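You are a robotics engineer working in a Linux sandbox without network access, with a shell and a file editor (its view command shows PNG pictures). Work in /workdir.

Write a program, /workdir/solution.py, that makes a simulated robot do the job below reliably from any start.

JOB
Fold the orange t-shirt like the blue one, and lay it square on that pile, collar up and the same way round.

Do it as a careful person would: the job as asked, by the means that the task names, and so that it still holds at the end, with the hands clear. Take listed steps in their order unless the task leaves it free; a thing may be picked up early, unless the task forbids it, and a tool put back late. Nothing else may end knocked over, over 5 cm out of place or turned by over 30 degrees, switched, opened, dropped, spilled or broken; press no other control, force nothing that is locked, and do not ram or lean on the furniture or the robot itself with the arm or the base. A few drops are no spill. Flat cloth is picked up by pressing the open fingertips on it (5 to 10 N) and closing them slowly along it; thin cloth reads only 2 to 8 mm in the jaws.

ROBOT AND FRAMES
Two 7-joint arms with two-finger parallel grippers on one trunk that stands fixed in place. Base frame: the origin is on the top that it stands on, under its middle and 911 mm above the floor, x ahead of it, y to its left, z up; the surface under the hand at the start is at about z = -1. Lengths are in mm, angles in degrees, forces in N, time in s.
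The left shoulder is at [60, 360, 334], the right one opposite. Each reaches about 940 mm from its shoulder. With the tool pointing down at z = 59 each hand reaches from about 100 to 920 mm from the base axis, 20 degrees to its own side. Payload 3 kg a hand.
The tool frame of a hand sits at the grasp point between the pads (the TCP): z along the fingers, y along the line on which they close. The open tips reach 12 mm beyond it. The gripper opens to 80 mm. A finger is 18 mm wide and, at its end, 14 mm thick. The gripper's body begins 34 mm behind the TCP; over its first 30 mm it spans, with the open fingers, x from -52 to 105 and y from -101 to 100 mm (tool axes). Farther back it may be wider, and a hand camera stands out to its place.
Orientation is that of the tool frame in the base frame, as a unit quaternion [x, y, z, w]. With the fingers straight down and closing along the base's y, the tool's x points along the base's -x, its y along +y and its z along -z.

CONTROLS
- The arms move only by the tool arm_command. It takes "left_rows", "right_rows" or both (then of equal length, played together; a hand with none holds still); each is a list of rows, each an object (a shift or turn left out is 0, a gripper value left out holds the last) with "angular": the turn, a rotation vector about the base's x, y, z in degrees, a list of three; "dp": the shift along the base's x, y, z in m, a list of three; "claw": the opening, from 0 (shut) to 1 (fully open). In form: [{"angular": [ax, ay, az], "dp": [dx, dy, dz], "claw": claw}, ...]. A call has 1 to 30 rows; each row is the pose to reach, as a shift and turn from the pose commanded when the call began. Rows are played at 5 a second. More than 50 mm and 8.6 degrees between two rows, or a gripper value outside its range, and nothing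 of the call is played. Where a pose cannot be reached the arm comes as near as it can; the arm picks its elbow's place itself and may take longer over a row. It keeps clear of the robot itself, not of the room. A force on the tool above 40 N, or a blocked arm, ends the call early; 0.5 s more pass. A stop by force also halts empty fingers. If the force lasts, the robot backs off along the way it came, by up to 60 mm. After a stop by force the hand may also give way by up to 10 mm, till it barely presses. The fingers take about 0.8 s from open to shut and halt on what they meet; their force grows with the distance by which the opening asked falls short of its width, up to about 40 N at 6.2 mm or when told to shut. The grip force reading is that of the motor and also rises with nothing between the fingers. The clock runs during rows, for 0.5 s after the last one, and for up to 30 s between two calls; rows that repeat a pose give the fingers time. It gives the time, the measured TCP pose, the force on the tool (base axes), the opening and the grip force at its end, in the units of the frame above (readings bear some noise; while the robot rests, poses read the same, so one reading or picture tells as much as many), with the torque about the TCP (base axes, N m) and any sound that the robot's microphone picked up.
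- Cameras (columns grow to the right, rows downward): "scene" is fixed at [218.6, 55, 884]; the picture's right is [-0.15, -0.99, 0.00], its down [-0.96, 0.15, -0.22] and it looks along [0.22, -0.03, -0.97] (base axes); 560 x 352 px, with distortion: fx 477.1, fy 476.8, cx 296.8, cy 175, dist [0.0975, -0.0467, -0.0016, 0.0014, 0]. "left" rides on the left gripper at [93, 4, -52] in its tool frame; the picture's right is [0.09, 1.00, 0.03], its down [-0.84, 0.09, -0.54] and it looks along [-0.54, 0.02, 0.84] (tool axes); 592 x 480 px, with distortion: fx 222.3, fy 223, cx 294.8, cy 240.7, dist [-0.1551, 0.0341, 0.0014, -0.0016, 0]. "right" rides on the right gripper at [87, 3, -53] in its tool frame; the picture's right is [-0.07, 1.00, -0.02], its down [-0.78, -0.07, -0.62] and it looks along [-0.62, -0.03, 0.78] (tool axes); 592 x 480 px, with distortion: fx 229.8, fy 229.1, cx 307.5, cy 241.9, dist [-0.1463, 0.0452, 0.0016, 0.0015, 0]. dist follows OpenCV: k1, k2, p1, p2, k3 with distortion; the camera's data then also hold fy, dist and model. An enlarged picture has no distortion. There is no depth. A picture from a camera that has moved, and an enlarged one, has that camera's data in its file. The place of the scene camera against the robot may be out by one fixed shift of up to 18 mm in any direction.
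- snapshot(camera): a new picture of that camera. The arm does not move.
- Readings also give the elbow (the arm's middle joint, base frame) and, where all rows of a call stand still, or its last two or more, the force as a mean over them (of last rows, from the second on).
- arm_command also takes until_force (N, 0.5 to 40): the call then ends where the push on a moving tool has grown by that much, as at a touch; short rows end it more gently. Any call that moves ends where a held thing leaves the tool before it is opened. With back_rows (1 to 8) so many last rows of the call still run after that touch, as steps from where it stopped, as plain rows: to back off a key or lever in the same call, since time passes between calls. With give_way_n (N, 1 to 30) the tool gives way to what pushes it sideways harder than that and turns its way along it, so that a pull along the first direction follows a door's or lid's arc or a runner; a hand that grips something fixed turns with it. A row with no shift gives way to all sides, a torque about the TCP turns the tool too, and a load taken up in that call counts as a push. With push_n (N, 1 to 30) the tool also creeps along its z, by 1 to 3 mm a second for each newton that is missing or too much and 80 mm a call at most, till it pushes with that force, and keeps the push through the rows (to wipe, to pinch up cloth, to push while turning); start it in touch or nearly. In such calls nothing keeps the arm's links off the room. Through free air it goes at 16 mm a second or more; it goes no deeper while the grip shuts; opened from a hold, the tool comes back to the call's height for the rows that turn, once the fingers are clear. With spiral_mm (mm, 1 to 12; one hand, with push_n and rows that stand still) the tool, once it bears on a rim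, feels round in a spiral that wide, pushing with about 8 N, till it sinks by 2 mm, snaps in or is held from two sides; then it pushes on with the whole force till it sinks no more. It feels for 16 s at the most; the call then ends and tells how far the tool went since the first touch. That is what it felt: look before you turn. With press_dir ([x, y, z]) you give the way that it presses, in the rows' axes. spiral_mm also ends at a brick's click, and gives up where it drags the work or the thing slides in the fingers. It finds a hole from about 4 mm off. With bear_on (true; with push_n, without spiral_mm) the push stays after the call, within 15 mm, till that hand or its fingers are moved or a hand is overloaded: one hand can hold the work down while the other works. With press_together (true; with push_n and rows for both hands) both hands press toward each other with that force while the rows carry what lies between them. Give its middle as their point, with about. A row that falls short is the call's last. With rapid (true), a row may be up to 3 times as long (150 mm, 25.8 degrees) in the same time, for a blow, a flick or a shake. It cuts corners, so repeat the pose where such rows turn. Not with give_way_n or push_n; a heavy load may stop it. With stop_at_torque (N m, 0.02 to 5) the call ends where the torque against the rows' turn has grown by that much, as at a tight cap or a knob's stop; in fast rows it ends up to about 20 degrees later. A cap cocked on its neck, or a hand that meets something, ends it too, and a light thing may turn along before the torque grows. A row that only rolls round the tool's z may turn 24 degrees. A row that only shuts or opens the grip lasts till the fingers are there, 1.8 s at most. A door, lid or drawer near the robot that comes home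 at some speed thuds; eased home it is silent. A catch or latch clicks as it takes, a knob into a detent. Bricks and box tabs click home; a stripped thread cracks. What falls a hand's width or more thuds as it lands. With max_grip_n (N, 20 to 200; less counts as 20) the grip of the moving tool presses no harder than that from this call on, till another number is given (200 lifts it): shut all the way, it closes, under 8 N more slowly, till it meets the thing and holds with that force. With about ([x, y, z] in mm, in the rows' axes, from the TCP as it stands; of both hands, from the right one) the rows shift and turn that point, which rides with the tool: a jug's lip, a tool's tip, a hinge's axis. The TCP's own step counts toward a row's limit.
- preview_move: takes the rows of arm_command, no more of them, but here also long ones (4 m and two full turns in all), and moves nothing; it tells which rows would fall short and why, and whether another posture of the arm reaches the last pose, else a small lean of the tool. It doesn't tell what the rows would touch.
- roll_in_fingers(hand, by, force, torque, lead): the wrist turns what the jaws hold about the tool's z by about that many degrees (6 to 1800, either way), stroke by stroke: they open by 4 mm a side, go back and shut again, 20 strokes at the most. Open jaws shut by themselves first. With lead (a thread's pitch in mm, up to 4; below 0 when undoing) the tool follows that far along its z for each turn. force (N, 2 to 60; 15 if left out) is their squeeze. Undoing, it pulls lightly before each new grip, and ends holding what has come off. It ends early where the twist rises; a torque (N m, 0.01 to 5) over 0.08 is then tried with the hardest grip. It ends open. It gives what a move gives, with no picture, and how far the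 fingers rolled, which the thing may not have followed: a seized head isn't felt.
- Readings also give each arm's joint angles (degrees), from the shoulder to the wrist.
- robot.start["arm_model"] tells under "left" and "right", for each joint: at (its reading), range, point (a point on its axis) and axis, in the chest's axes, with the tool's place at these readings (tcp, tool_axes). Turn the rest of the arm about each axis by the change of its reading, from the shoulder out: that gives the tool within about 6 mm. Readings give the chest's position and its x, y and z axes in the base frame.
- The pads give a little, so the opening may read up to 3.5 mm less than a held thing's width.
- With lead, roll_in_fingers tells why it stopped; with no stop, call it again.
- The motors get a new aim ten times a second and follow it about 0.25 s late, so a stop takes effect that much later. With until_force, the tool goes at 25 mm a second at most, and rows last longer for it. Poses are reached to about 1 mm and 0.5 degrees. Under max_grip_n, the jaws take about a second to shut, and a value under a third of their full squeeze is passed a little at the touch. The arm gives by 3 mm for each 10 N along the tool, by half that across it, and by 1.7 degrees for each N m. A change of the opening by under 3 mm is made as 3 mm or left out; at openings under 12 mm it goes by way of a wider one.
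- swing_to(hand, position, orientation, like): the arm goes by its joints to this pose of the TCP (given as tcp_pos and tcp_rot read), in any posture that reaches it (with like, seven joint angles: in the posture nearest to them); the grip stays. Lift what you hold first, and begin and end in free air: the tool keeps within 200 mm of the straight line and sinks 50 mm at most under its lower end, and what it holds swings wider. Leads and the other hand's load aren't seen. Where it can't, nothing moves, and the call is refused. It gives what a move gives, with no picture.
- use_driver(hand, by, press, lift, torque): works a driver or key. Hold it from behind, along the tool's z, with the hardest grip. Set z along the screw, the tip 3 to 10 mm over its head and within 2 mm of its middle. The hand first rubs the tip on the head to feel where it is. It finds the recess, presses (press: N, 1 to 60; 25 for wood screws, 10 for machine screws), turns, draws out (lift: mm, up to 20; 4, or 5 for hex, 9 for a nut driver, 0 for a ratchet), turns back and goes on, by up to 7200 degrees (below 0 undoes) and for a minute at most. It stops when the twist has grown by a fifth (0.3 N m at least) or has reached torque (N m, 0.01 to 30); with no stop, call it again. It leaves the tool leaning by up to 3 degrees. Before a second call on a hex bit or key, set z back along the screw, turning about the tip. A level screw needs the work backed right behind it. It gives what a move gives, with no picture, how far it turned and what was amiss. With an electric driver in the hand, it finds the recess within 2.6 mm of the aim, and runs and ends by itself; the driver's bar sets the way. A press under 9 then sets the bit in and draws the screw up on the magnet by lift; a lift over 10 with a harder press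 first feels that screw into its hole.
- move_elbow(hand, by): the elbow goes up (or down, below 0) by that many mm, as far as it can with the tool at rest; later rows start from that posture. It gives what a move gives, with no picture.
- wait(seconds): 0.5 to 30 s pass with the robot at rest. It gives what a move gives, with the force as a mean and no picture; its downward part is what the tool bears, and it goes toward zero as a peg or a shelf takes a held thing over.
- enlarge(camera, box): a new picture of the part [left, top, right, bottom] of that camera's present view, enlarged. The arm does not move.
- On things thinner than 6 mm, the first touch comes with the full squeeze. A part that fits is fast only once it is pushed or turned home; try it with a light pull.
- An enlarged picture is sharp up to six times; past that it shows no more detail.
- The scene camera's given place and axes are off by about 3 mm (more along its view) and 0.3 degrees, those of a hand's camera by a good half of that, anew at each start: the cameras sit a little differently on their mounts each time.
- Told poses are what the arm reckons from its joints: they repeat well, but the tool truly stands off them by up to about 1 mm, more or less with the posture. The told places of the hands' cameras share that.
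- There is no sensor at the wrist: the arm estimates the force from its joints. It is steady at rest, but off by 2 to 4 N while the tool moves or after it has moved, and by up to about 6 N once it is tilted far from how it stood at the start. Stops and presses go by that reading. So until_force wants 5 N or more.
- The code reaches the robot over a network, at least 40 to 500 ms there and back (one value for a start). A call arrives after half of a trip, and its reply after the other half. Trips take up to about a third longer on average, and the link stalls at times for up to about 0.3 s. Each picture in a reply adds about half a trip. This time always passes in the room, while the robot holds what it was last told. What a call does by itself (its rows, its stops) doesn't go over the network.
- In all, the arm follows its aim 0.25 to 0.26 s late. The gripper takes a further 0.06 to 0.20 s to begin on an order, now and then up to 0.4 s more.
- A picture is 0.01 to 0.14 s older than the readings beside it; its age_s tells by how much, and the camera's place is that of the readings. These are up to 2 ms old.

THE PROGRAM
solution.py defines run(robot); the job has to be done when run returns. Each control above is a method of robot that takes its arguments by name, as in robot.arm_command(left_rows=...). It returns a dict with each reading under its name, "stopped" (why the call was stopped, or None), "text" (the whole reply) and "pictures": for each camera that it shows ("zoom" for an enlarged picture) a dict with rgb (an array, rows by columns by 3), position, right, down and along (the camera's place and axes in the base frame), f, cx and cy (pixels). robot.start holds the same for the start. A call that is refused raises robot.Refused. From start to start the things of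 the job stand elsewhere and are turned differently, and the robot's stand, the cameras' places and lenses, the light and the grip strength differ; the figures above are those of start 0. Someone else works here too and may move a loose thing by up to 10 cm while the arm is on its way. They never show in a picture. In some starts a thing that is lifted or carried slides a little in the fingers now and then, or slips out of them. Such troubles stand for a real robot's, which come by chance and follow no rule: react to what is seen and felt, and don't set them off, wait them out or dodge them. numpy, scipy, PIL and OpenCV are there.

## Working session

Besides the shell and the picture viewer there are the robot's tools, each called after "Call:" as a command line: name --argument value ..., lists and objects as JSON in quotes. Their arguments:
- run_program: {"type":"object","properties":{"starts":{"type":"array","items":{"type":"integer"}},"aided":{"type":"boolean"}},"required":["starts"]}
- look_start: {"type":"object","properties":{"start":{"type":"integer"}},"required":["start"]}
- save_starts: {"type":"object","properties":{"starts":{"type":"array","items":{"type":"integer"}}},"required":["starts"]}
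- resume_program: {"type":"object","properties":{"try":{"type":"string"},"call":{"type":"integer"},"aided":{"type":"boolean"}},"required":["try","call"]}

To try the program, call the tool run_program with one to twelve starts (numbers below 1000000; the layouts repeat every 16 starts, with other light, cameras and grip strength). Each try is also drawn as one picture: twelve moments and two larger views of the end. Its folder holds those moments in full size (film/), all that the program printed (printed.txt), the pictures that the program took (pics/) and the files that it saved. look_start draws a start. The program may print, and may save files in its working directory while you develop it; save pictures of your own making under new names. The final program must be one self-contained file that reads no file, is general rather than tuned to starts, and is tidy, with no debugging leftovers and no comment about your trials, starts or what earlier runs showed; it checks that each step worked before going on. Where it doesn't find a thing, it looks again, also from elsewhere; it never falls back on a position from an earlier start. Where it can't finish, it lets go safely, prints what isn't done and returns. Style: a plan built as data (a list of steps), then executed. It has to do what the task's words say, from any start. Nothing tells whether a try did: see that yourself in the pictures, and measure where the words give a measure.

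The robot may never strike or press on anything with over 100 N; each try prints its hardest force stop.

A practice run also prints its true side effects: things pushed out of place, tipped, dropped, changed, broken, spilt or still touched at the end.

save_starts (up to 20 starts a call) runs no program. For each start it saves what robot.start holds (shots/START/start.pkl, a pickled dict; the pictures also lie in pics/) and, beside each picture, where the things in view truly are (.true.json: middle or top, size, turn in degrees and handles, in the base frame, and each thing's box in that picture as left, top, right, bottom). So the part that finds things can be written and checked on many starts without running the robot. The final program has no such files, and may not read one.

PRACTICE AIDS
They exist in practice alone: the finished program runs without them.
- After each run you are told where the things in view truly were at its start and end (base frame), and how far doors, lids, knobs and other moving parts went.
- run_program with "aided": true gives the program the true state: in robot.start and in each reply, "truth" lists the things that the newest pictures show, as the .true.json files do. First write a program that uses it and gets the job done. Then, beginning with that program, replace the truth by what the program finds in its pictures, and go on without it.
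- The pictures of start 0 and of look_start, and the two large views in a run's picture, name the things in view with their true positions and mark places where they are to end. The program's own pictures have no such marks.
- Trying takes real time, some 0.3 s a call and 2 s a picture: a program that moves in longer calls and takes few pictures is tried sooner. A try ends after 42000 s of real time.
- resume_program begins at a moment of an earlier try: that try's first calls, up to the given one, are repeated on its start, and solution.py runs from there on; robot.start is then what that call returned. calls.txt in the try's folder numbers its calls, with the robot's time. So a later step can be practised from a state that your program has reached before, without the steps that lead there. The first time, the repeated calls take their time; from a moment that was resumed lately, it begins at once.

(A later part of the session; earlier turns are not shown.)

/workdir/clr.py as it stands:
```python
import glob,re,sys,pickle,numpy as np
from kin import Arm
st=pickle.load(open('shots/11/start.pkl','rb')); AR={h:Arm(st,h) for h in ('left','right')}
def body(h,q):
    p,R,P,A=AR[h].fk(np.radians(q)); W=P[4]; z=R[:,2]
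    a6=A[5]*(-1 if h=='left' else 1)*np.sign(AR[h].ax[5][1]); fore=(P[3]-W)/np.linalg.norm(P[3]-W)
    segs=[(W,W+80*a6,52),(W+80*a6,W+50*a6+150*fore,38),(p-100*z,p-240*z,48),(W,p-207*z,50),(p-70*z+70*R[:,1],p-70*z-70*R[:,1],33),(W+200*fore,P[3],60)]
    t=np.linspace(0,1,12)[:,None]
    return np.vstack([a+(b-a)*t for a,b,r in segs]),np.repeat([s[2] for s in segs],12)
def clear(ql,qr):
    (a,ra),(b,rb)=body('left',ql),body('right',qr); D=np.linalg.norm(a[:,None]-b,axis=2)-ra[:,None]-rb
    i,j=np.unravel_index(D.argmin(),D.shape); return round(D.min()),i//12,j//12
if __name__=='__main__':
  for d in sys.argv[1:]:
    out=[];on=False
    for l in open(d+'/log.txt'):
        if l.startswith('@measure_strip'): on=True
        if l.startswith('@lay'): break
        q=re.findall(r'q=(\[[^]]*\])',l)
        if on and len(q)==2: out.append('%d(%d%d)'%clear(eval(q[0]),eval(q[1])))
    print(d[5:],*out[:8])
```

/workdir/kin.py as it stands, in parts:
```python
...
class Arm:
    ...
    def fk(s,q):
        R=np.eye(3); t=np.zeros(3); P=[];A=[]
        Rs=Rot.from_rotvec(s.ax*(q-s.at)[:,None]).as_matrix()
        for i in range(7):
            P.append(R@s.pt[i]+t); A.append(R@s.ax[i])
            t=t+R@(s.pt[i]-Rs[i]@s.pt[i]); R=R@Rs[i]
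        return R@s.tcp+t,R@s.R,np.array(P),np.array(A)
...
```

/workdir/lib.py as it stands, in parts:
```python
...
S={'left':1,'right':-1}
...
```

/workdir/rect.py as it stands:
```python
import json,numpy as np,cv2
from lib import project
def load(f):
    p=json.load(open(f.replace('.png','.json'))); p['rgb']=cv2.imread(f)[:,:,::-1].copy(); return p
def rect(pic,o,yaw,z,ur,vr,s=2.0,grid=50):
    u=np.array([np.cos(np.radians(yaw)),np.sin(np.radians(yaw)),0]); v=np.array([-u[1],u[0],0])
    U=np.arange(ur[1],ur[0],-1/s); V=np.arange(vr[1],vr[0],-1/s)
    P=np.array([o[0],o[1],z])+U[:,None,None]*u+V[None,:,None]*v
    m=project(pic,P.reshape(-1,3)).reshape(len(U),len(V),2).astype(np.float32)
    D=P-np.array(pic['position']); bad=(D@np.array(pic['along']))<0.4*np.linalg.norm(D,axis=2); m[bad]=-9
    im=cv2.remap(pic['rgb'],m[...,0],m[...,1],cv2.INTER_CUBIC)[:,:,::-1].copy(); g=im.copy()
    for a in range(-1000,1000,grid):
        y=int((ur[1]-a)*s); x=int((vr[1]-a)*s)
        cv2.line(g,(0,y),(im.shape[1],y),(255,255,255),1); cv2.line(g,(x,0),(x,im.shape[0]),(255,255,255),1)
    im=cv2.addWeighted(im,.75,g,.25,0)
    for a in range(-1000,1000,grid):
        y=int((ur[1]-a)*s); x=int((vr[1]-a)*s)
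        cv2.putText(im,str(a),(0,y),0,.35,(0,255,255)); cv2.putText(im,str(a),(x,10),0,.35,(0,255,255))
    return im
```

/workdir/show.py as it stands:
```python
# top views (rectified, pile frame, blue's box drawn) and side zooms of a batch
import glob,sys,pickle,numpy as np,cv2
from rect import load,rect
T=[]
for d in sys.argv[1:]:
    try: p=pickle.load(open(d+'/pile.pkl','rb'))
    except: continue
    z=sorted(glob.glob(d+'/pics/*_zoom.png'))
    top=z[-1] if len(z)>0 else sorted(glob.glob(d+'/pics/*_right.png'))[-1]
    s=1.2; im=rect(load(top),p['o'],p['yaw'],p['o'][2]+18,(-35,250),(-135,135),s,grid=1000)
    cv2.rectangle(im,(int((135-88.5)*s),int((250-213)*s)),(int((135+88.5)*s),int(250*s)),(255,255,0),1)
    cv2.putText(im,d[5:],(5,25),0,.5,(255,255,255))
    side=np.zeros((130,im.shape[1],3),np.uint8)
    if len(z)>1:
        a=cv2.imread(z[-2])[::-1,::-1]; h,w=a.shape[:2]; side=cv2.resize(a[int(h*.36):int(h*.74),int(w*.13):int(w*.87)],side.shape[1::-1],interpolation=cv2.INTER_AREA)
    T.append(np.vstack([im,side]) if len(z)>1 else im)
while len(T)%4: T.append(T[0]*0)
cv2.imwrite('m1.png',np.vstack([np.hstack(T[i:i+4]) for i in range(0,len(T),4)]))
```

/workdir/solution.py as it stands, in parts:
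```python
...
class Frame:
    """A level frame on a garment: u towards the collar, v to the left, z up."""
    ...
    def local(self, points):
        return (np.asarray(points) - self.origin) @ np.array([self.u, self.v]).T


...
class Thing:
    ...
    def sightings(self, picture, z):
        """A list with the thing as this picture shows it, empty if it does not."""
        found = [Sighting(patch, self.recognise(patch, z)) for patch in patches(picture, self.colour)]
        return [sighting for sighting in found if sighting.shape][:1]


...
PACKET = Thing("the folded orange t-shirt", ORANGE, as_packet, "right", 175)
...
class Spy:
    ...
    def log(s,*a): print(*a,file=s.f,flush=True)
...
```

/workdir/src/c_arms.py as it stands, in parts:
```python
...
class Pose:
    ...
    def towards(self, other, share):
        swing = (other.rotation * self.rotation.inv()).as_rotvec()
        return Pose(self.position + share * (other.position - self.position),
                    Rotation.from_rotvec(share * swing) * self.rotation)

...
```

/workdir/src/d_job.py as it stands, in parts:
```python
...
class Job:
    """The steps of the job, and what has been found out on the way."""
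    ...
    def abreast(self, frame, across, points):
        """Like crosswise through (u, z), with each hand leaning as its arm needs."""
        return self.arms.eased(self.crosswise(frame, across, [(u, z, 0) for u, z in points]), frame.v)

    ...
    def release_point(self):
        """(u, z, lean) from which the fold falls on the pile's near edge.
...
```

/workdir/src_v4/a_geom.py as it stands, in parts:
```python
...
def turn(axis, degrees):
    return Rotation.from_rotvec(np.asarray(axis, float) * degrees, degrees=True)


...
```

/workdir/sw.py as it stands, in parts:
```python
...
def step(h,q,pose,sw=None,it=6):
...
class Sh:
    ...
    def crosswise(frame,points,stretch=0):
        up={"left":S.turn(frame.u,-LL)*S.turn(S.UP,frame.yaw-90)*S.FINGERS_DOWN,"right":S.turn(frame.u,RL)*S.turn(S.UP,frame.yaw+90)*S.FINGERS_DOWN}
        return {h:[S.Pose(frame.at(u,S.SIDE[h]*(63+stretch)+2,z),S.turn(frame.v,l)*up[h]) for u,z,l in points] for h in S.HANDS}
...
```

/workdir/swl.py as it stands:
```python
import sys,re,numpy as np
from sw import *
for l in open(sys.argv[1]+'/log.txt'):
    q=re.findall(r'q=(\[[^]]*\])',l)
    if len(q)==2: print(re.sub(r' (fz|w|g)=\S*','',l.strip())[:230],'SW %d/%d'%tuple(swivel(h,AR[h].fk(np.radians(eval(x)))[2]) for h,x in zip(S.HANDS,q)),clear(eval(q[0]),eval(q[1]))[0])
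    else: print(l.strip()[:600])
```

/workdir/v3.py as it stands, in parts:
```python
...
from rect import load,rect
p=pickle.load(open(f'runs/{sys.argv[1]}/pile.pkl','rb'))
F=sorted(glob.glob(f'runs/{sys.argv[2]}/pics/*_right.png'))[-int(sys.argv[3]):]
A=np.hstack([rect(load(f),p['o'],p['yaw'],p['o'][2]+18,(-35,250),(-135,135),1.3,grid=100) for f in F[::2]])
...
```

```bash
cd /workdir && python3 swl.py runs/033_start187 | sed -n '/measure_strip/,/@lay/p' | cut -c1-260; grep -n -B3 -A6 "54 N" runs/033_start187/log.txt | cut -c1-600 | head -30; python3 show.py runs/033*; for d in runs/033*; do echo $d; grep '^@' $d/log.txt | grep -E 'packet|measure_strip|lay'; done
```

```text
@measure_strip r [-79, -80, -78, -89, -77] l [81, 79, 79, 80, 79] L 441
#42 t=92.5 L [427 272 220] q=[1, -22, 9, 162, 37, 37, -94] R [487  60 219] q=[34, 16, 11, 115, -4, 49, -58] SW -3/3 90
#45 t=97.2 L [440 227  29] q=[-30, 30, 49, 152, 56, -6, -117] R [473 110  29] q=[40, 41, 8, 108, -11, 32, -50] SW 23/5 2
#46 t=99.0 L [441 227  18] q=[-30, 33, 49, 152, 55, -8, -118] R [473 110  19] q=[40, 42, 8, 108, -12, 31, -50] stopped in row 5 (left hand): the force on the tool changed by as much as was asked; the commanded pose now lies on the SW 25/5 2
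#47 t=101.0 L [442 226  18] q=[-30, 33, 49, 151, 55, -8, -118] R [474 110  18] q=[40, 42, 8, 108, -12, 30, -49] stops so far: 1, the hardest at 54 N stopped in row 6 (left hand): the force on the tool passed its limit at 54 N (the SW 25/5 -3
@FAIL pinch_middle Trouble('stopped in row 6 (left hand): the force on the tool passed its limit at 54 N (the readings are from after the stop); the commanded pose is now the measured one')
Traceback (most recent call last):
File "solution.py", line 972, in g
try: f(job)
~^^^^^
File "solution.py", line 753, in pinch_middle
self.arms.pinch(FULL_OPENING, thickness)
~~~~~~~~~~~~~~~^^^^^^^^^^^^^^^^^^^^^^^^^
File "solution.py", line 507, in pinch
self.rub_fingers(opening, 0, hands)
~~~~~~~~~~~~~~~~^^^^^^^^^^^^^^^^^^^
File "solution.py", line 502, in rub_fingers
self.work_fingers([start] * 5 + list(np.linspace(start, end, 6)), hands, push_n=8.5)
~~~~~~~~~~~~~~~~~^^^^^^^^^^^^^^^^^^^^^^^^^^^^^^^^^^^^^^^^^^^^^^^^^^^^^^^^^^^^^^^^^^^
File "solution.py", line 498, in work_fingers
self.command({hand: [self.pose(hand)] * len(openings) for hand in hands}, openings, **options)
~~~~~~~~~~~~^^^^^^^^^^^^^^^^^^^^^^^^^^^^^^^^^^^^^^^^^^^^^^^^^^^^^^^^^^^^^^^^^^^^^^^^^^^^^^^^^^
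File "solution.py", line 451, in command
raise Trouble(stopped)
<run_path>.Trouble: stopped in row 6 (left hand): the force on the tool passed its limit at 54 N (the readings are from after the stop); the commanded pose is now the measured one

#48 t=102.0 L [442 226  18] q=[-30, 33, 49, 151, 55, -8, -118] R [474 110  18] q=[40, 42, 8, 108, -12, 30, -49] stops so far: 1, the hardest at 54 N SW 25/5 -3
#49 t=106.4 L [442 226 199] q=[-103, 33, 109, 160, -28, 26, -43] R [474 110 198] q=[37, 22, 13, 110, -7, 48, -53] stops so far: 1, the hardest at 54 N SW 31/4 54
#50 t=110.6 L [523 192 379] q=[-106, 3, 122, 112, 8, 86, 32] R [ 388 -263  324] q=[18, -24, -4, 142, 3, 81, 14] stops so far: 1, the hardest at 54 N SW 2/1 297
@measure_strip r [-81, -80, -78, -89, -78] l [81, 80, 80, 80, 80] L 437
#53 t=115.8 L [427 272 220] q=[-115, 43, 113, 162, -36, 36, -42] R [486  59 218] q=[35, 16, 10, 115, -3, 49, -59] stops so far: 1, the hardest at 54 N SW 39/2 158
#56 t=119.8 L [440 227  29] q=[-32, 30, 32, 155, -38, -7, -41] R [474 110  29] q=[42, 41, 7, 108, -9, 31, -51] stops so far: 1, the hardest at 54 N SW 16/4 56
#57 t=121.7 L [440 226  18] q=[-28, 32, 28, 154, -37, -9, -41] R [473 109  19] q=[42, 42, 7, 108, -10, 30, -50] stops so far: 1, the hardest at 54 N stopped in row 5 (left hand): the force on the tool changed by as much as was ask SW 16/4 58
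#58 t=125.7 L [441 225  18] q=[-27, 32, 28, 154, -37, -10, -41] R [474 111  17] q=[42, 42, 7, 108, -10, 30, -50] stops so far: 1, the hardest at 54 N SW 16/4 51
@pinch_middle moved 6 [7.3, 7.6]
#59 t=129.5 L [439 226 281] q=[-110, 46, 121, 156, -31, 45, -36] R [473 104 280] q=[37, 16, 13, 106, -4, 59, -54] stops so far: 1, the hardest at 54 N SW 41/3 61
#60 t=133.7 L [ 470 -173  291] q=[-3, 30, 60, 107, -19, 42, -28] R [ 471 -298  290] q=[18, -20, -9, 147, -4, 53, -79] stops so far: 1, the hardest at 54 N SW 26/3 59
@bring_to_pile moved 3 [7.3, 7.3]
#63 t=140.8 L [ 262 -173   88] q=[3, 51, 58, 126, -14, 25, -23] R [ 262 -298   88] q=[23, -6, -10, 170, 8, 46, -84] stops so far: 1, the hardest at 54 N SW 42/1 50
@lay [49, 43, 30]
31- #42 t=92.5 L [427 272 220] fz=-1.0 w=80.0 g=0.1 q=[1, -22, 9, 162, 37, 37, -94] R [487  60 219] fz=0.6 w=79.8 g=0.1 q=[34, 16, 11, 115, -4, 49, -58]
32- #45 t=97.2 L [440 227  29] fz=0.3 w=80.0 g=0.0 q=[-30, 30, 49, 152, 56, -6, -117] R [473 110  29] fz=0.6 w=79.8 g=0.0 q=[40, 41, 8, 108, -11, 32, -50]
33- #46 t=99.0 L [441 227  18] fz=0.2 w=79.8 g=0.1 q=[-30, 33, 49, 152, 55, -8, -118] R [473 110  19] fz=1.2 w=79.8 g=0.2 q=[40, 42, 8, 108, -12, 31, -50] stopped in row 5 (left hand): the force on the tool changed by as much as was asked; the commanded pose now lies on the row's line, as far along as the tool got
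34: #47 t=101.0 L [442 226  18] fz=5.9 w=79.8 g=0.0 q=[-30, 33, 49, 151, 55, -8, -118] R [474 110  18] fz=3.4 w=79.8 g=0.0 q=[40, 42, 8, 108, -12, 30, -49] stops so far: 1, the hardest at 54 N stopped in row 6 (left hand): the force on the tool passed its limit at 54 N (the readings are from after the stop); the commanded pose is now the measured one
35:@FAIL pinch_middle Trouble('stopped in row 6 (left hand): the force on the tool passed its limit at 54 N (the readings are from after the stop); the commanded pose is now the measured one')
36-Traceback (most recent call last):
37-  File "solution.py", line 972, in g
38-    try: f(job)
39-         ~^^^^^
40-  File "solution.py", line 753, in pinch_middle
41-    self.arms.pinch(FULL_OPENING, thickness)
--
51-    ~~~~~~~~~~~~^^^^^^^^^^^^^^^^^^^^^^^^^^^^^^^^^^^^^^^^^^^^^^^^^^^^^^^^^^^^^^^^^^^^^^^^^^^^^^^^^^
52-  File "solution.py", line 451, in command
53-    raise Trouble(stopped)
54:<run_path>.Trouble: stopped in row 6 (left hand): the force on the tool passed its limit at 54 N (the readings are from after the stop); the commanded pose is now the measured one
55-
56: #48 t=102.0 L [442 226  18] fz=3.6 w=79.8 g=0.0 q=[-30, 33, 49, 151, 55, -8, -118] R [474 110  18] fz=3.6 w=79.8 g=0.0 q=[40, 42, 8, 108, -12, 30, -49] stops so far: 1, the hardest at 54 N
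57: #49 t=106.4 L [442 226 199] fz=-3.3 w=80.0 g=0.1 q=[-103, 33, 109, 160, -28, 26, -43] R [474 110 198] fz=-0.1 w=79.8 g=0.1 q=[37, 22, 13, 110, -7, 48, -53] stops so far: 1, the hardest at 54 N
58: #50 t=110.6 L [523 192 379] fz=-1.1 w=80.0 g=0.1 q=[-106, 3, 122, 112, 8, 86, 32] R [ 388 -263  324] fz=-0.4 w=79.8 g=0.1 q=[18, -24, -4, 142, 3, 81, 14] stops so far: 1, the hardest at 54 N
59-@measure_strip r [-81, -80, -78, -89, -78] l [81, 80, 80, 80, 80] L 437
60: #53 t=115.8 L [427 272 220] fz=-2.6 w=80.0 g=0.1 q=[-115, 43, 113, 162, -36, 36, -42] R [486  59 218] fz=-0.7 w=79.8 g=0.1 q=[35, 16, 10, 115, -3, 49, -59] stops so far: 1, the hardest at 54 N
61: #56 t=119.8 L [440 227  29] fz=-2.9 w=80.0 g=0.0 q=[-32, 30, 32, 155, -38, -7, -41] R [474 110  29] fz=-0.6 w=79.8 g=0.0 q=[42, 41, 7, 108, -9, 31, -51] stops so far: 1, the hardest at 54 N
62: #57 t=121.7 L [440 226  18] fz=1.1 w=80.0 g=0.1 q=[-28, 32, 28, 154, -37, -9, -41] R [473 109  19] fz=0.1 w=79.8 g=0.1 q=[42, 42, 7, 108, -10, 30, -50] stops so far: 1, the hardest at 54 N stopped in row 5 (left hand): the force on the tool changed by as much as was asked; the commanded pose now lies on the row's line, as far along as the tool got
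63: #58 t=125.7 L [441 225  18] fz=8.5 w=7.3 g=24.1 q=[-27, 32, 28, 154, -37, -10, -41] R [474 111  17] fz=9.3 w=7.6 g=15.4 q=[42, 42, 7, 108, -10, 30, -50] stops so far: 1, the hardest at 54 N
64-@pinch_middle moved 6 [7.3, 7.6]
65: #59 t=129.5 L [439 226 281] fz=-4.6 w=7.3 g=23.9 q=[-110, 46, 121, 156, -31, 45, -36] R [473 104 280] fz=-0.3 w=7.3 g=15.6 q=[37, 16, 13, 106, -4, 59, -54] stops so far: 1, the hardest at 54 N
66: #60 t=133.7 L [ 470 -173  291] fz=-2.2 w=7.3 g=23.6 q=[-3, 30, 60, 107, -19, 42, -28] R [ 471 -298  290] fz=-1.3 w=7.3 g=15.2 q=[18, -20, -9, 147, -4, 53, -79] stops so far: 1, the hardest at 54 N
67-@bring_to_pile moved 3 [7.3, 7.3]
68: #63 t=140.8 L [ 262 -173   88] fz=-0.3 w=7.1 g=24.4 q=[3, 51, 58, 126, -14, 25, -23] R [ 262 -298   88] fz=0.0 w=7.3 g=15.0 q=[23, -6, -10, 170, 8, 46, -84] stops so far: 1, the hardest at 54 N
runs/033_start171
@measure_strip r [-80, -83, -83, -83, -79] l [81, 83, 83, 81, 82] L 445
@lay [51, 46, 32]
@packet edges [[-9, -21], [7, 2]] size (231, 204) pile (215, 180) bulge [8, 6]
@packet edges [[-9, -17], [8, 2]] size (232, 198) pile (215, 180) bulge [6, 5]
@packet edges [[-9, -10], [10, -3]] size (234, 187) pile (215, 180) bulge [3, 2]
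@packet edges [[-8, -10], [10, -3]] size (233, 187) pile (215, 180) bulge [3, 3]
runs/033_start177
@measure_strip r [-79, -80, -81, -79, -75] l [75, 81, 82, 76, 75] L 447
@lay [43, 35, 22]
@packet edges [[-9, -8], [7, 0]] size (230, 188) pile (213, 180) bulge [10, 9]
@packet edges [[-10, -9], [6, 0]] size (229, 189) pile (213, 180) bulge [10, 9]
runs/033_start180
@measure_strip r [-81, -83, -86, -87, -83] l [78, 82, 86, 86, 87] L 444
@lay [43, 35, 22]
@packet edges [[-5, -6], [7, 14]] size (228, 200) pile (216, 180) bulge [6, 8]
@packet edges [[-6, -4], [7, 5]] size (228, 189) pile (216, 180) bulge [5, 1]
@packet edges [[-6, -4], [7, 5]] size (228, 189) pile (216, 180) bulge [4, 1]
runs/033_start181
@measure_strip r [-79, -81, -81, -89, -78] l [78, 80, 82, 78, 79] L 446
@lay [43, 35, 22]
@packet edges [[-9, 1], [5, -3]] size (230, 177) pile (216, 180) bulge [4, 7]
@packet edges [[-9, 1], [5, -3]] size (230, 176) pile (216, 180) bulge [4, 7]
runs/033_start183
@measure_strip r [-77, -79, -81, -79, -74] l [78, 80, 81, 78, 77] L 445
@lay [44, 35, 24]
@packet edges [[-9, -15], [5, 0]] size (229, 196) pile (216, 181) bulge [12, 7]
@packet edges [[-9, -11], [5, -2]] size (229, 190) pile (216, 181) bulge [5, 7]
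@packet edges [[-9, -14], [6, -2]] size (230, 193) pile (216, 181) bulge [11, 6]
runs/033_start187
@measure_strip r [-79, -80, -78, -89, -77] l [81, 79, 79, 80, 79] L 441
@measure_strip r [-81, -80, -78, -89, -78] l [81, 80, 80, 80, 80] L 437
@lay [49, 43, 30]
@packet edges [[-5, -10], [5, 6]] size (225, 196) pile (215, 181) bulge [10, 5]
@packet edges [[-6, -4], [4, 2]] size (225, 186) pile (215, 181) bulge [7, 1]
@packet edges [[-6, -4], [5, 2]] size (225, 186) pile (215, 181) bulge [7, 2]
runs/033_start188
@measure_strip r [-79, -80, -79, -92, -79] l [80, 80, 79, 80, 81] L 446
@lay [51, 46, 32]
@packet edges [[-12, -16], [5, 14]] size (229, 207) pile (213, 177) bulge [12, 10]
@packet edges [[-13, -11], [5, 6]] size (230, 194) pile (213, 177) bulge [8, 3]
@packet edges [[-13, -3], [6, 4]] size (233, 184) pile (213, 177) bulge [6, 4]
@packet edges [[-13, -17], [6, 5]] size (231, 198) pile (213, 177) bulge [5, 4]
runs/033_start189
@measure_strip r [-82, -81, -81, -84, -81] l [76, 80, 84, 76, 75] L 442
@lay [42, 35, 18]
@packet edges [[-4, -1], [8, 0]] size (226, 181) pile (214, 180) bulge [8, 2]
@packet edges [[-3, -1], [10, 0]] size (226, 180) pile (214, 180) bulge [8, 3]
runs/033_start190
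@measure_strip r [-80, -83, -85, -84, -80] l [81, 84, 85, 85, 84] L 446
@lay [59, 60, 40]
@packet edges [[-13, -6], [3, 8]] size (234, 197) pile (218, 183) bulge [6, 6]
@packet edges [[-13, -6], [3, 8]] size (234, 197) pile (218, 183) bulge [6, 6]
runs/033_start191
@measure_strip r [-81, -83, -82, -75, -71] l [85, 82, 81, 77, 77] L 442
@lay [51, 46, 32]
@packet edges [[-9, -6], [10, 11]] size (233, 196) pile (213, 178) bulge [3, 12]
@packet edges [[-9, -3], [11, 6]] size (233, 188) pile (213, 178) bulge [3, 6]
@packet edges [[-9, -4], [11, 6]] size (233, 188) pile (213, 178) bulge [3, 8]
runs/033_start192
@measure_strip r [-81, -80, -77, -85, -72] l [76, 79, 79, 75, 75] L 446
@lay [57, 57, 38]
@packet edges [[-13, -13], [-1, -1]] size (225, 191) pile (214, 179) bulge [13, 4]
@packet edges [[-12, -14], [-1, -1]] size (225, 192) pile (214, 179) bulge [14, 2]
```

View /workdir/m1.png

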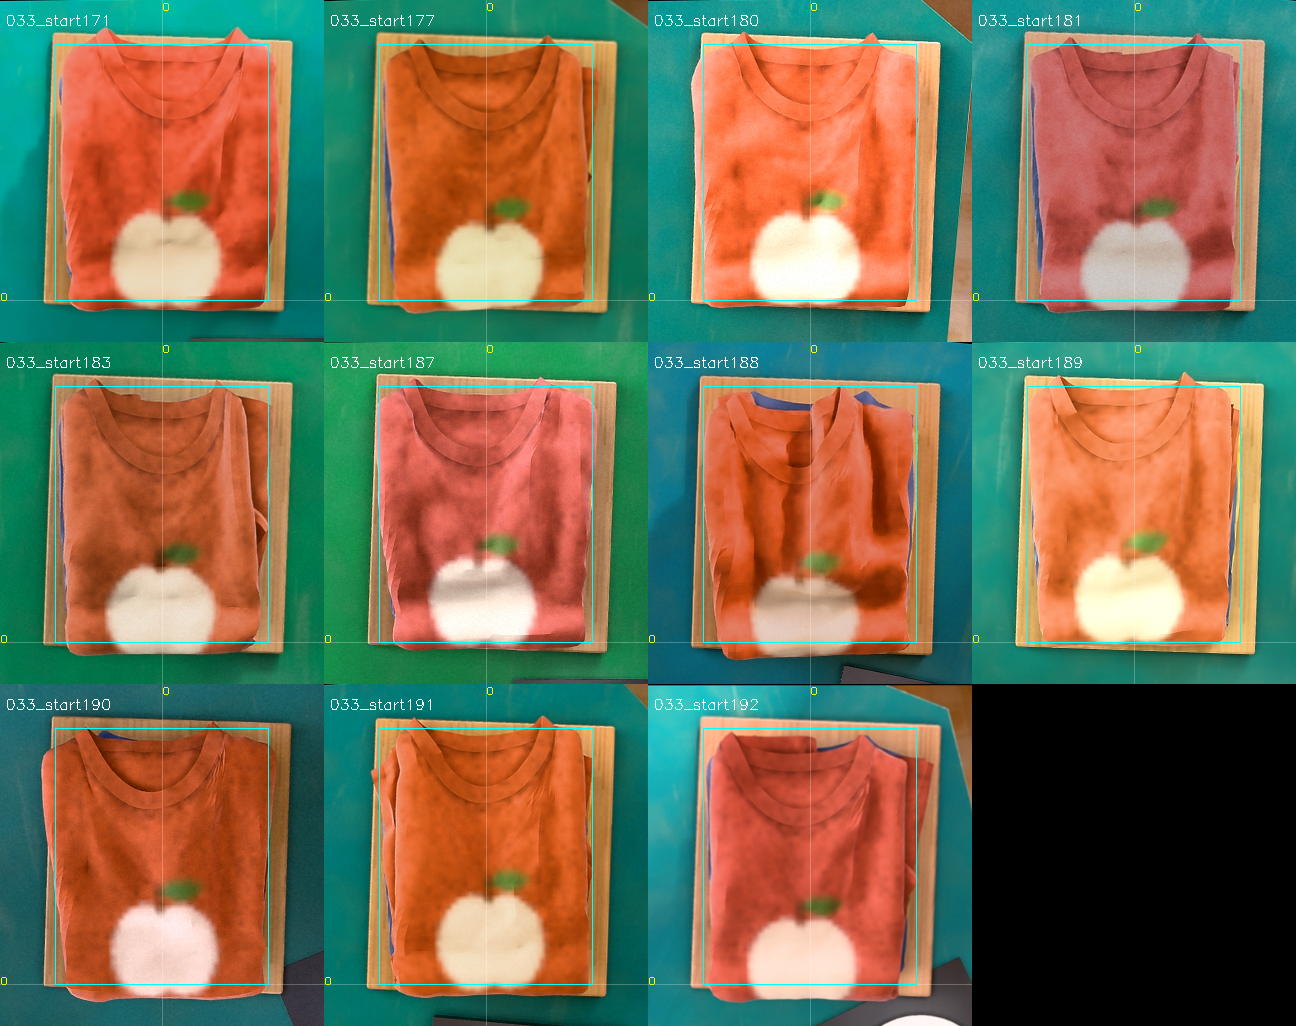

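```bash
cd /workdir && cat swl.py; cat rect.py; for d in runs/032* runs/033*; do echo $d $(python3 swl.py $d | sed -n '/measure_strip/,/@lay/p' | grep '^#' | awk '{print $(NF-1)":"$NF}'); done; ls runs/033_start188/pics | grep png | tail -8
```

```text
import sys,re,numpy as np
from sw import *
for l in open(sys.argv[1]+'/log.txt'):
    q=re.findall(r'q=(\[[^]]*\])',l)
    if len(q)==2: print(re.sub(r' (fz|w|g)=\S*','',l.strip())[:230],'SW %d/%d'%tuple(swivel(h,AR[h].fk(np.radians(eval(x)))[2]) for h,x in zip(S.HANDS,q)),clear(eval(q[0]),eval(q[1]))[0])
    else: print(l.strip()[:600])
import json,numpy as np,cv2
from lib import project
def load(f):
    p=json.load(open(f.replace('.png','.json'))); p['rgb']=cv2.imread(f)[:,:,::-1].copy(); return p
def rect(pic,o,yaw,z,ur,vr,s=2.0,grid=50):
    u=np.array([np.cos(np.radians(yaw)),np.sin(np.radians(yaw)),0]); v=np.array([-u[1],u[0],0])
    U=np.arange(ur[1],ur[0],-1/s); V=np.arange(vr[1],vr[0],-1/s)
    P=np.array([o[0],o[1],z])+U[:,None,None]*u+V[None,:,None]*v
    m=project(pic,P.reshape(-1,3)).reshape(len(U),len(V),2).astype(np.float32)
    D=P-np.array(pic['position']); bad=(D@np.array(pic['along']))<0.4*np.linalg.norm(D,axis=2); m[bad]=-9
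    im=cv2.remap(pic['rgb'],m[...,0],m[...,1],cv2.INTER_CUBIC)[:,:,::-1].copy(); g=im.copy()
    for a in range(-1000,1000,grid):
        y=int((ur[1]-a)*s); x=int((vr[1]-a)*s)
        cv2.line(g,(0,y),(im.shape[1],y),(255,255,255),1); cv2.line(g,(x,0),(x,im.shape[0]),(255,255,255),1)
    im=cv2.addWeighted(im,.75,g,.25,0)
    for a in range(-1000,1000,grid):
        y=int((ur[1]-a)*s); x=int((vr[1]-a)*s)
        cv2.putText(im,str(a),(0,y),0,.35,(0,255,255)); cv2.putText(im,str(a),(x,10),0,.35,(0,255,255))
    return im
runs/032_start160 -1/-4:121 11/5:1 13/5:-5 14/5:-5 -5/-5:37 19/6:33 28/2:17
runs/032_start162 -1/4:95 11/5:5 12/6:-7 12/6:4 -4/5:15 -8/-1:43 21/0:44
runs/032_start163 -2/3:73 21/3:24 21/3:26 21/3:21 26/4:62 -15/0:0 -3/0:8
runs/032_start166 23/0:137 25/1:21 26/1:23 26/1:23 20/1:66 -7/1:6 10/0:3
runs/032_start168 -2/2:89 25/3:11 25/3:7 25/3:10 24/4:69 -8/0:9 3/0:5
runs/032_start169 -2/1:103 11/2:13 13/2:6 13/2:6 -4/2:22 15/6:49 23/1:9
runs/032_start170 -1/1:108 16/5:0 17/5:1 18/5:-3 -16/2:21 14/0:52 22/0:49
runs/032_start171 -2/3:103 22/5:4 26/6:4 26/6:7 -25/3:21 -25/2:2 -5/1:4 -5/32:55 -37/32:40 -38/27:32
runs/032_start173 6/5:116 17/6:-4 19/6:0 18/6:-1 -22/6:10 -6/0:25 23/0:48
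runs/032_start174 0/0:110 10/0:8 11/0:8 11/0:8 -1/0:35 13/9:46 20/3:14
runs/032_start175 0/0:117 17/-5:-3 18/-6:3 19/-5:0 -16/0:24 20/21:67 39/6:56
runs/033_start171 -3/3:98 23/6:-2 26/6:3 26/6:3 -24/4:11 -19/2:5 -5/1:4 -5/32:53 -38/32:37 -37/24:21
runs/033_start177 0/0:117 10/1:3 11/1:-5 11/1:1 -2/1:26 14/3:31 21/0:20
runs/033_start180 -3/-5:99 11/-10:-5 13/-10:4 13/-9:-4 3/-6:7 3/36:14 28/36:78 40/33:77 25/50:79 36/82:82
runs/033_start181 -1/0:117 17/0:-2 19/0:0 20/0:1 -14/0:32 14/5:42 28/1:41
runs/033_start183 0/2:93 10/5:7 11/5:7 11/5:-8 -2/3:24 10/1:31 19/0:8
runs/033_start187 -3/3:90 23/5:2 25/5:2 25/5:-3 25/5:-3 31/4:54 2/1:297 39/2:158 16/4:56 16/4:58 16/4:51 41/3:61 26/3:59 42/1:50
runs/033_start188 0/1:102 18/4:0 20/4:-3 19/4:-2 -17/2:19 9/2:61 38/0:54
runs/033_start189 5/3:108 16/5:-8 18/5:-9 18/5:-8 -17/5:27 -11/0:18 24/0:58
runs/033_start190 2/0:108 14/1:23 15/1:15 15/1:24 -1/0:33 16/8:60 24/4:34
runs/033_start191 0/0:111 18/-5:7 19/-5:-4 19/-4:-7 -18/0:20 21/21:69 39/7:54
runs/033_start192 -1/-5:116 10/6:-4 12/5:-6 12/5:-6 -4/-7:34 17/5:25 26/2:13
054_right.png
063_left.png
064_right.png
083_right.png
096_right.png
109_right.png
111_right.png
112_zoom.png
```

```bash
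cd /workdir && cat > seq.py <<'P'
# every packet picture of the given runs, rectified, with the outline found
import glob,sys,pickle,numpy as np,cv2
from rect import load,rect
import solution as S
rows=[]
for d in sys.argv[1:]:
    p=pickle.load(open(d+'/pile.pkl','rb')); n=open(d+'/log.txt').read().count('@packet')
    T=[]
    for f in sorted(glob.glob(d+'/pics/*_right.png'))[-n:]:
        pic=load(f); s=1.2; z=p['o'][2]+20
        im=rect(pic,p['o'],p['yaw'],z,(-35,250),(-135,135),s,grid=1000)
        for g in S.PACKET.sightings(pic,z):
            q=S.Frame(p['o'],p['yaw']).local(g.shape.outline)
            cv2.polylines(im,[np.c_[(135-q[:,1])*s,(250-q[:,0])*s].round().astype(np.int32)],True,(255,255,255),1)
        cv2.putText(im,d[5:],(5,25),0,.5,(255,255,255)); T.append(im)
    while len(T)<4: T.append(T[0]*0)
    rows.append(np.hstack(T[:4]))
cv2.imwrite('m2.png',np.vstack(rows))
P
python3 seq.py runs/033_start188 runs/033_start171 runs/033_start183
```

```text
(no output)
```

View /workdir/m2.png

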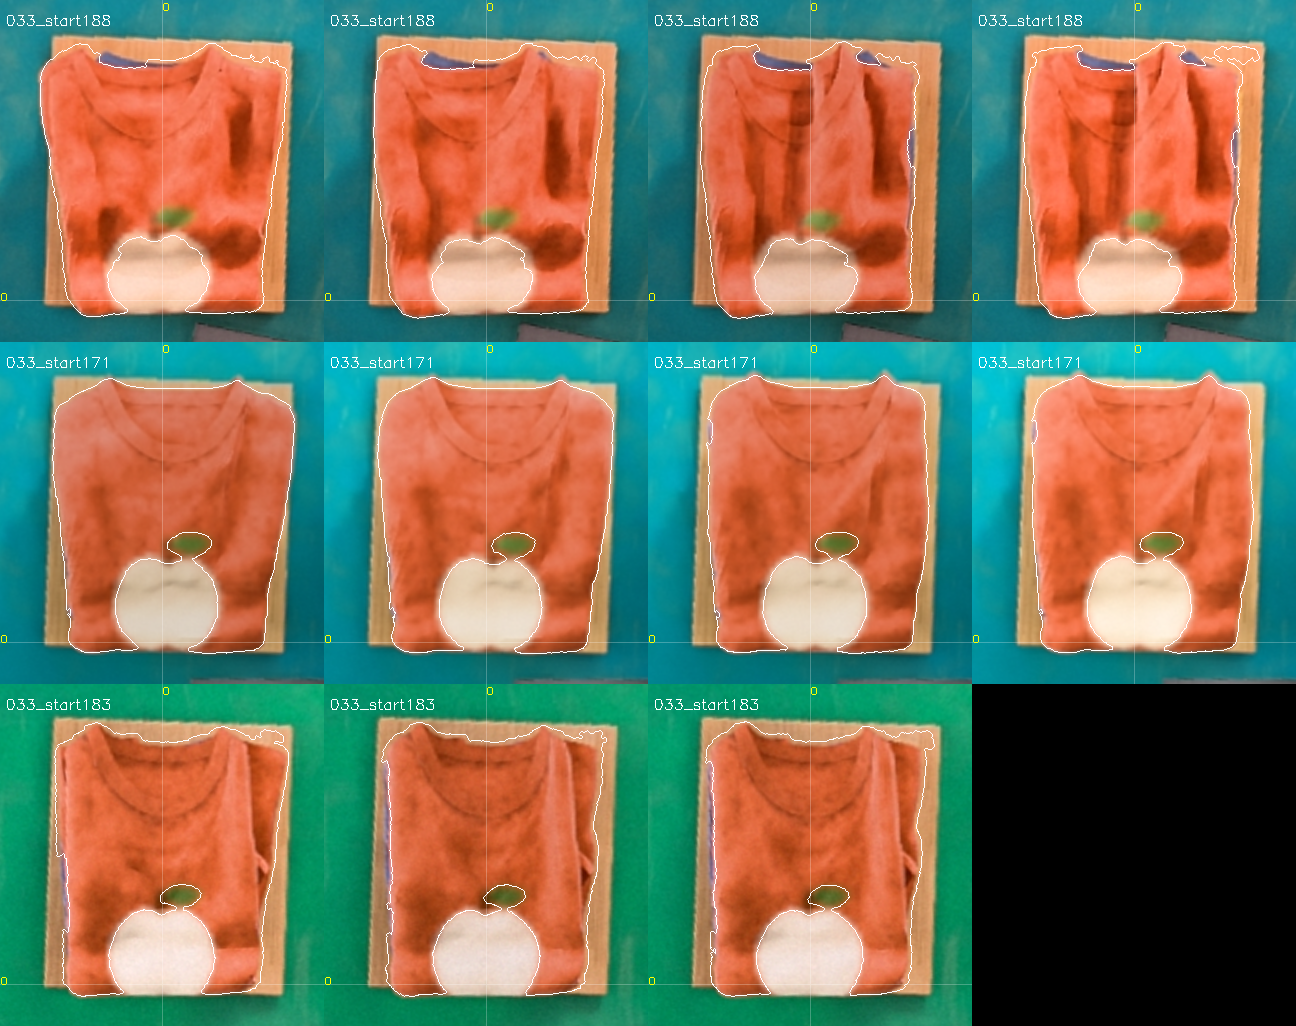

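```bash
cd /workdir && ls runs | tr '\n' ' '; echo; for d in runs/018* runs/02[2-9]*; do grep -q "corn" $d/log.txt 2>/dev/null && { echo $d; grep -E '^@' $d/log.txt | grep -E 'corn|packet' | tail -2| cut -c1-300; }; done | head -90; cat sw.py; cat shots/12/pics/*scene.true.json | head -60
```

```text
002_start4 003_start4 004_start12 004_start4 005_start4 006_start4 008_start100 008_start20 008_start36 008_start52 008_start68 008_start84 009_start0 009_start1 009_start10 009_start11 009_start12 009_start2 009_start3 009_start5 009_start6 009_start7 009_start8 009_start9 010_start13 010_start14 010_start15 010_start16 010_start17 010_start18 010_start23 010_start31 011_start0 011_start12 011_start13 011_start14 011_start15 011_start2 011_start3 011_start8 012_start3 013_start3 014_start0 014_start10 014_start12 014_start13 014_start14 014_start15 014_start2 014_start8 015_start13 016_start13 017_start13 018_start113 018_start116 018_start117 018_start118 018_start119 018_start121 018_start123 018_start125 019_start123 020_start123 021_start123 022_start123 023_start123 024_start129 024_start133 024_start135 024_start27 024_start28 024_start43 025_start27 026_start129 027_start129 028_start129 029_start28 030_start116 031_start116 032_start160 032_start162 032_start163 032_start166 032_start168 032_start169 032_start170 032_start171 032_start173 032_start174 032_start175 033_start171 033_start177 033_start180 033_start181 033_start183 033_start187 033_start188 033_start189 033_start190 033_start191 033_start192 
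runs/018_start113
@inspect corn [[196, -89], [196, 84], [1, 72], [4, -82]] own [[207, 20], [202, -15], [120, 51], [117, -82]] neck [205, 1] h 34
runs/018_start116
@inspect corn [[198, -97], [210, 82], [8, 73], [11, -76]] own [[208, 4], [212, -31], [131, 64], [132, -78]] neck [214, 2] h 29
runs/018_start117
@inspect corn [[211, -75], [205, 92], [3, 66], [0, -74]] own [[217, 60], [200, -47], [129, 37], [98, -79]] neck [211, 1] h 33
runs/018_start118
@inspect corn [[196, -93], [186, 100], [0, 70], [-1, -82]] own [[207, 14], [205, -24], [116, 67], [159, -48]] neck [206, 3] h 33
runs/018_start119
@inspect corn [[200, -81], [202, 94], [1, 80], [-1, -71]] own [[210, 9], [203, -18], [153, 54], [163, -58]] neck [211, 4] h 29
runs/018_start121
@inspect corn [[195, 86], [-8, 69], [-1, -82], [192, -94]] own [[198, 2], [204, -35], [117, 64], [119, -81]] neck [206, 7] h 31
runs/018_start125
@inspect corn [[197, -96], [201, 91], [6, 86], [-2, -73]] own [[206, 27], [208, -39], [123, 71], [152, -5]] neck [211, 4] h 30
runs/024_start133
@inspect corn [[207, -85], [212, 68], [8, 77], [10, -81]] own [[199, 16], [200, -15], [134, 62], [123, -81]] neck [213, -13] h 29
runs/024_start135
@inspect corn [[202, -85], [216, 78], [-2, 80], [2, -72]] own [[204, 9], [202, -22], [132, 63], [128, -85]] neck [214, 6] h 31
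runs/024_start28
@inspect corn [[183, -102], [209, 79], [-7, 74], [-2, -83]] own [[199, 22], [193, -47], [131, 63], [118, -85]] neck [208, 7] h 31
runs/024_start43
@inspect corn [[196, -90], [209, 85], [2, 72], [1, -78]] own [[207, 11], [201, -28], [142, 63], [145, -47]] neck [213, 4] h 30
runs/026_start129
@before corn [[199, -101], [201, 96], [8, 89], [-2, -93]] own [[207, 29, 12], [203, -56, 15], [149, 16, 18], [158, -45, 14]] neck [[211, -12, 12]] top 38
runs/027_start129
@14 86 corn [[199, -95], [200, 97], [7, 89], [0, -94]] own [[208, 28, 11], [203, -54, 16], [149, 17, 18], [159, -43, 15]] neck [[211, -10, 12]] top 37
@14 74 corn [[225, -61], [199, 96], [1, 83], [2, -94]] own [[206, 29, 11], [203, -49, 23], [148, 19, 17], [158, -40, 19]] neck [[212, -8, 13]] top 38
runs/028_start129
@18 56 corn [[211, -70], [203, 86], [9, 90], [5, -93]] own [[204, 19, 18], [203, -39, 21], [146, 19, 22], [158, -34, 17]] neck [[211, -3, 9]] top 41
@18 56 corn [[212, -68], [208, 74], [12, 90], [6, -94]] own [[203, 14, 20], [203, -36, 20], [146, 18, 26], [159, -32, 17]] neck [[211, -1, 7]] top 43
runs/029_start28
@18 66 corn [[202, -75], [208, 75], [-6, 74], [-2, -84]] own [[198, 13, 11], [192, -45, 15], [130, 59, 26], [119, -79, 23]] neck [[208, 5, 11]] top 45
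@18 56 corn [[201, -68], [208, 60], [-4, 75], [-8, -79]] own [[196, 7, 27], [190, -36, 20], [130, 48, 28], [119, -72, 25]] neck [[206, -5, 28]] top 50
import glob,pickle,numpy as np,sys,re
from scipy.spatial.transform import Rotation as Rot
import solution as S
from clr import AR,clear,st
lay={}
for d in sorted(glob.glob('runs/014*')+glob.glob('runs/018*')+glob.glob('runs/024*')):
    try: lay[int(d.split('start')[1])%16]=pickle.load(open(d+'/pile.pkl','rb'))
    except: pass
class R: start=st
def swivel(h,P):
    w=P[4]-P[0]; w/=np.linalg.norm(w); n=np.cross([0,0,1],w); n/=np.linalg.norm(n); up=np.cross(w,n); e=P[3]-P[0]
    return S.SIDE[h]*np.degrees(np.arctan2(e@n,e@up))   # positive: outwards
def step(h,q,pose,sw=None,it=6):
    a=AR[h]
    for _ in range(it):
        p,Rm,P,A=a.fk(q); J=np.vstack([np.cross(A,p-P).T/300,A.T]); e=np.r_[(pose.position-p)/300,(pose.rotation*Rot.from_matrix(Rm).inv()).as_rotvec()]
        dq=np.linalg.pinv(J,1e-3)@e
        if sw is not None:
            n=np.linalg.svd(J)[2][-1]; s0=swivel(h,P); g=(swivel(h,a.fk(q+1e-3*n)[2])-s0)/1e-3
            dq=dq+n*np.clip((sw-s0)*g/(g*g+25),-.15,.15)
        q=np.clip(q+dq*min(1,.3/(np.abs(dq).max()+1e-9)),*a.lim.T)
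    return q
class Sh:
    def __init__(s,f,L,W): s.frame=f; s.length=L; s.W=W; s.centre=f.moved(u=L/2)
    def width(s,*a): return s.W
def keys(p,LL,RL):
    job=S.Job(R); job.table=p['o'][2]-43; job.pile=Sh(S.Frame(p['o'],p['yaw']),214,177); job.strip=Sh(S.Frame(p['so'],p['syaw']),445,162)
    def crosswise(frame,points,stretch=0):
        up={"left":S.turn(frame.u,-LL)*S.turn(S.UP,frame.yaw-90)*S.FINGERS_DOWN,"right":S.turn(frame.u,RL)*S.turn(S.UP,frame.yaw+90)*S.FINGERS_DOWN}
        return {h:[S.Pose(frame.at(u,S.SIDE[h]*(63+stretch)+2,z),S.turn(frame.v,l)*up[h]) for u,z,l in points] for h in S.HANDS}
    job.crosswise=crosswise; rp=job.release_point()
    W=[job.aloft(job.crease,[(0,220)],50),crosswise(job.crease,[(0,70,0)]),crosswise(job.crease,[(0,18,0)]),job.aloft(job.crease,[(0,290)]),job.aloft(job.pile_top,[(259,250)]),job.aloft(job.pile_top,[(204,167)]),crosswise(job.pile_top,[(120,105,.6*rp[2])]),crosswise(job.pile_top,[rp])]
    return {h:[w[h][0] for w in W] for h in S.HANDS}
def track(h,way,sw):
    q=step(h,np.radians([10,0,10,135,0,50,-90 if h=='left' else -60]),way[0],sw,60); Q=[]
    for a,b in zip(way,way[1:]):
        for t in (.25,.5,.75,1): q=step(h,q,a.towards(b,t),None,3); Q.append(np.degrees(q))
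    return Q
def one(c):
    LL,RL,sl,sr=c; M=[]
    for n,p in sorted(lay.items()):
        k=keys(p,LL,RL); M.append([clear(a,b)[0] for a,b in zip(track('left',k['left'],sl),track('right',k['right'],sr))])
    M=np.array(M).reshape(len(M),-1,4).min(2); return c,M.min(0),np.median(M,0).astype(int)
if __name__=='__main__':
    for d in sorted(glob.glob('runs/024*')):
        out=[];on=False
        for l in open(d+'/log.txt'):
            if l.startswith('@measure_strip'): on=True
            if l.startswith('@lay'): break
            q=re.findall(r'q=(\[[^]]*\])',l)
            if on and len(q)==2: out.append('%d/%d'%tuple(swivel(h,AR[h].fk(np.radians(eval(x)))[2]) for h,x in zip(S.HANDS,q)))
        print(d[5:],*out[:8])
    from multiprocessing import Pool
    C=[(LL,RL,sl,sr) for LL,RL in ((20,0),(10,10),(15,15),(5,5)) for sl,sr in ((0,0),(25,0),(25,25),(45,25),(45,45),(-20,25))]
    for r in Pool(4).map(one,C): print(*r)
{"time_s": 0.0, "things": [{"name": "orange t-shirt", "centre": [463.0, 142.0, 0.0], "corners": [[596.0, -101.0, 0.0], [558.0, 401.0, 3.0], [220.0, 291.0, 0.0], [244.0, -41.0, 0.0]], "top_z": 7.0, "own_corners": [[220.0, 291.0, 0.0], [244.0, -41.0, 0.0], [596.0, -101.0, 0.0], [558.0, 401.0, 3.0]], "lies_open": 1.0, "neck": [665.0, 157.0, 0.0], "box": [119, 152, 362, 355]}, {"name": "splint basket", "centre": [596.0, 519.0, 40.0], "size": [218.0, 288.0, 85.0], "yaw": -88.0, "tilt": 0, "foot_top_z": [-2.0, 83.0]}, {"name": "oregano shaker", "centre": [880.0, -69.0, 44.0], "size": [44.0, 44.0, 92.0], "yaw": 171.0, "tilt": 0, "foot_top_z": [-2.0, 90.0], "box": [69, 103, 104, 140]}, {"name": "folded blue t-shirt", "centre": [294.0, -202.0, 35.0], "corners": [[399.0, -277.0, 42.0], [364.0, -94.0, 41.0], [170.0, -157.0, 37.0], [196.0, -294.0, 37.0]], "top_z":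 46.0, "box": [307, 108, 411, 187]}]}
```

```bash
cd /workdir && cat clr.py | head -40; cat > sw2.py <<'P'
from sw import *
def data(d):
    p=pickle.load(open(d+'/pile.pkl','rb')); on=False
    for l in open(d+'/log.txt'):
        q=re.findall(r'q=(\[[^]]*\])',l)
        if len(q)==2: last=[np.radians(eval(x)) for x in q]
        if l.startswith('@measure_strip'): return p,last
def keys(p,RLs):
    job=S.Job(R); job.table=p['o'][2]-43; job.pile=Sh(S.Frame(p['o'],p['yaw']),214,177); job.strip=Sh(S.Frame(p['so'],p['syaw']),445,160)
    c,t,h=job.crease,job.pile_top,job.hold; rp=job.release_point()
    W=[(c,job.abreast(c,h+48,[(0,220)])),(c,job.crosswise(c,h-2,[(0,70,0)])),(c,job.crosswise(c,h-2,[(0,18,0)])),(c,job.abreast(c,h,[(0,60)])),(c,job.abreast(c,h,[(0,290)])),(t,job.abreast(t,h,[(259,250)])),(t,job.abreast(t,h,[(194,174)])),(t,job.crosswise(t,h,[(110,125,.65*rp[2])])),(t,job.crosswise(t,h,[rp]))]
    return {'left':[w['left'][0] for f,w in W],'right':[S.Pose(w['right'][0].position,w['right'][0].rotation*S.turn([0,1,0],-r)) for (f,w),r in zip(W,RLs)]}
def track(h,way,q):
    p,Rm,_,_=AR[h].fk(q); way=[S.Pose(p,Rot.from_matrix(Rm))]+way; Q=[]
    for a,b in zip(way,way[1:]):
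        for t in np.arange(1,9)/8:
            q=step(h,q,a.towards(b,t),None,3)
            if t*8%2==0: Q.append(np.degrees(q))
    return Q
D=[data(d) for d in sorted(glob.glob('runs/03[23]*'))]
def one(RLs):
    M=[]
    for p,q in D:
        k=keys(p,RLs); M.append([clear(a,b)[0] for a,b in zip(track('left',k['left'],q[0]),track('right',k['right'],q[1]))])
    M=np.array(M).reshape(len(M),-1,4).min(2); return RLs,M.min(0),np.median(M,0).astype(int)
if __name__=='__main__':
    k=keys(D[0][0],[20]*9); print(k['right'][2].rotation.apply([0,0,1]),k['left'][2].rotation.apply([0,0,1]))
    from multiprocessing import Pool
    for r in Pool(4).map(one,[[0]*9,[8]*9,[14]*9,[20]*9,[14]*5+[0]*4,[14]*6+[7,0,0]]): print(*r)
P
time python3 sw2.py
```

```text
import glob,re,sys,pickle,numpy as np
from kin import Arm
st=pickle.load(open('shots/11/start.pkl','rb')); AR={h:Arm(st,h) for h in ('left','right')}
def body(h,q):
    p,R,P,A=AR[h].fk(np.radians(q)); W=P[4]; z=R[:,2]
    a6=A[5]*(-1 if h=='left' else 1)*np.sign(AR[h].ax[5][1]); fore=(P[3]-W)/np.linalg.norm(P[3]-W)
    segs=[(W,W+80*a6,52),(W+80*a6,W+50*a6+150*fore,38),(p-100*z,p-240*z,48),(W,p-207*z,50),(p-70*z+70*R[:,1],p-70*z-70*R[:,1],33),(W+200*fore,P[3],60)]
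    t=np.linspace(0,1,12)[:,None]
    return np.vstack([a+(b-a)*t for a,b,r in segs]),np.repeat([s[2] for s in segs],12)
def clear(ql,qr):
    (a,ra),(b,rb)=body('left',ql),body('right',qr); D=np.linalg.norm(a[:,None]-b,axis=2)-ra[:,None]-rb
    i,j=np.unravel_index(D.argmin(),D.shape); return round(D.min()),i//12,j//12
if __name__=='__main__':
  for d in sys.argv[1:]:
    out=[];on=False
    for l in open(d+'/log.txt'):
        if l.startswith('@measure_strip'): on=True
        if l.startswith('@lay'): break
        q=re.findall(r'q=(\[[^]]*\])',l)
        if on and len(q)==2: out.append('%d(%d%d)'%clear(eval(q[0]),eval(q[1])))
    print(d[5:],*out[:8])
[ 0.07688459  0.33326647 -0.93969262] [-0.07688459 -0.33326647 -0.93969262]
[0, 0, 0, 0, 0, 0, 0, 0, 0] [ 78 -16 -17 -16  -8   6   7   3 -26] [102 -10 -17 -13   9  23  43  37  20]
[8, 8, 8, 8, 8, 8, 8, 8, 8] [ 92 -13 -13 -11  -6  24  19  16 -20] [117  18  14  16  27  37  57  55  36]
[14, 14, 14, 14, 14, 14, 14, 14, 14] [102 -23 -26 -25 -11  35  32  29  -4] [123  14  15  17  22  46  69  67  55]
[20, 20, 20, 20, 20, 20, 20, 20, 20] [106 -37 -50 -50 -13  46  49  45  20] [126   3   0   2   8  56  86  82  70]
[14, 14, 14, 14, 14, 0, 0, 0, 0] [102 -23 -26 -25 -11   7   7   5 -25] [123  14  15  17  22  36  45  39  21]
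[14, 14, 14, 14, 14, 14, 7, 0, 0] [102 -23 -26 -25 -11  35  18   3 -27] [123  14  15  17  22  46  57  35  20]
real	0m10.396s
user	0m19.623s
sys	0m0.179s
```

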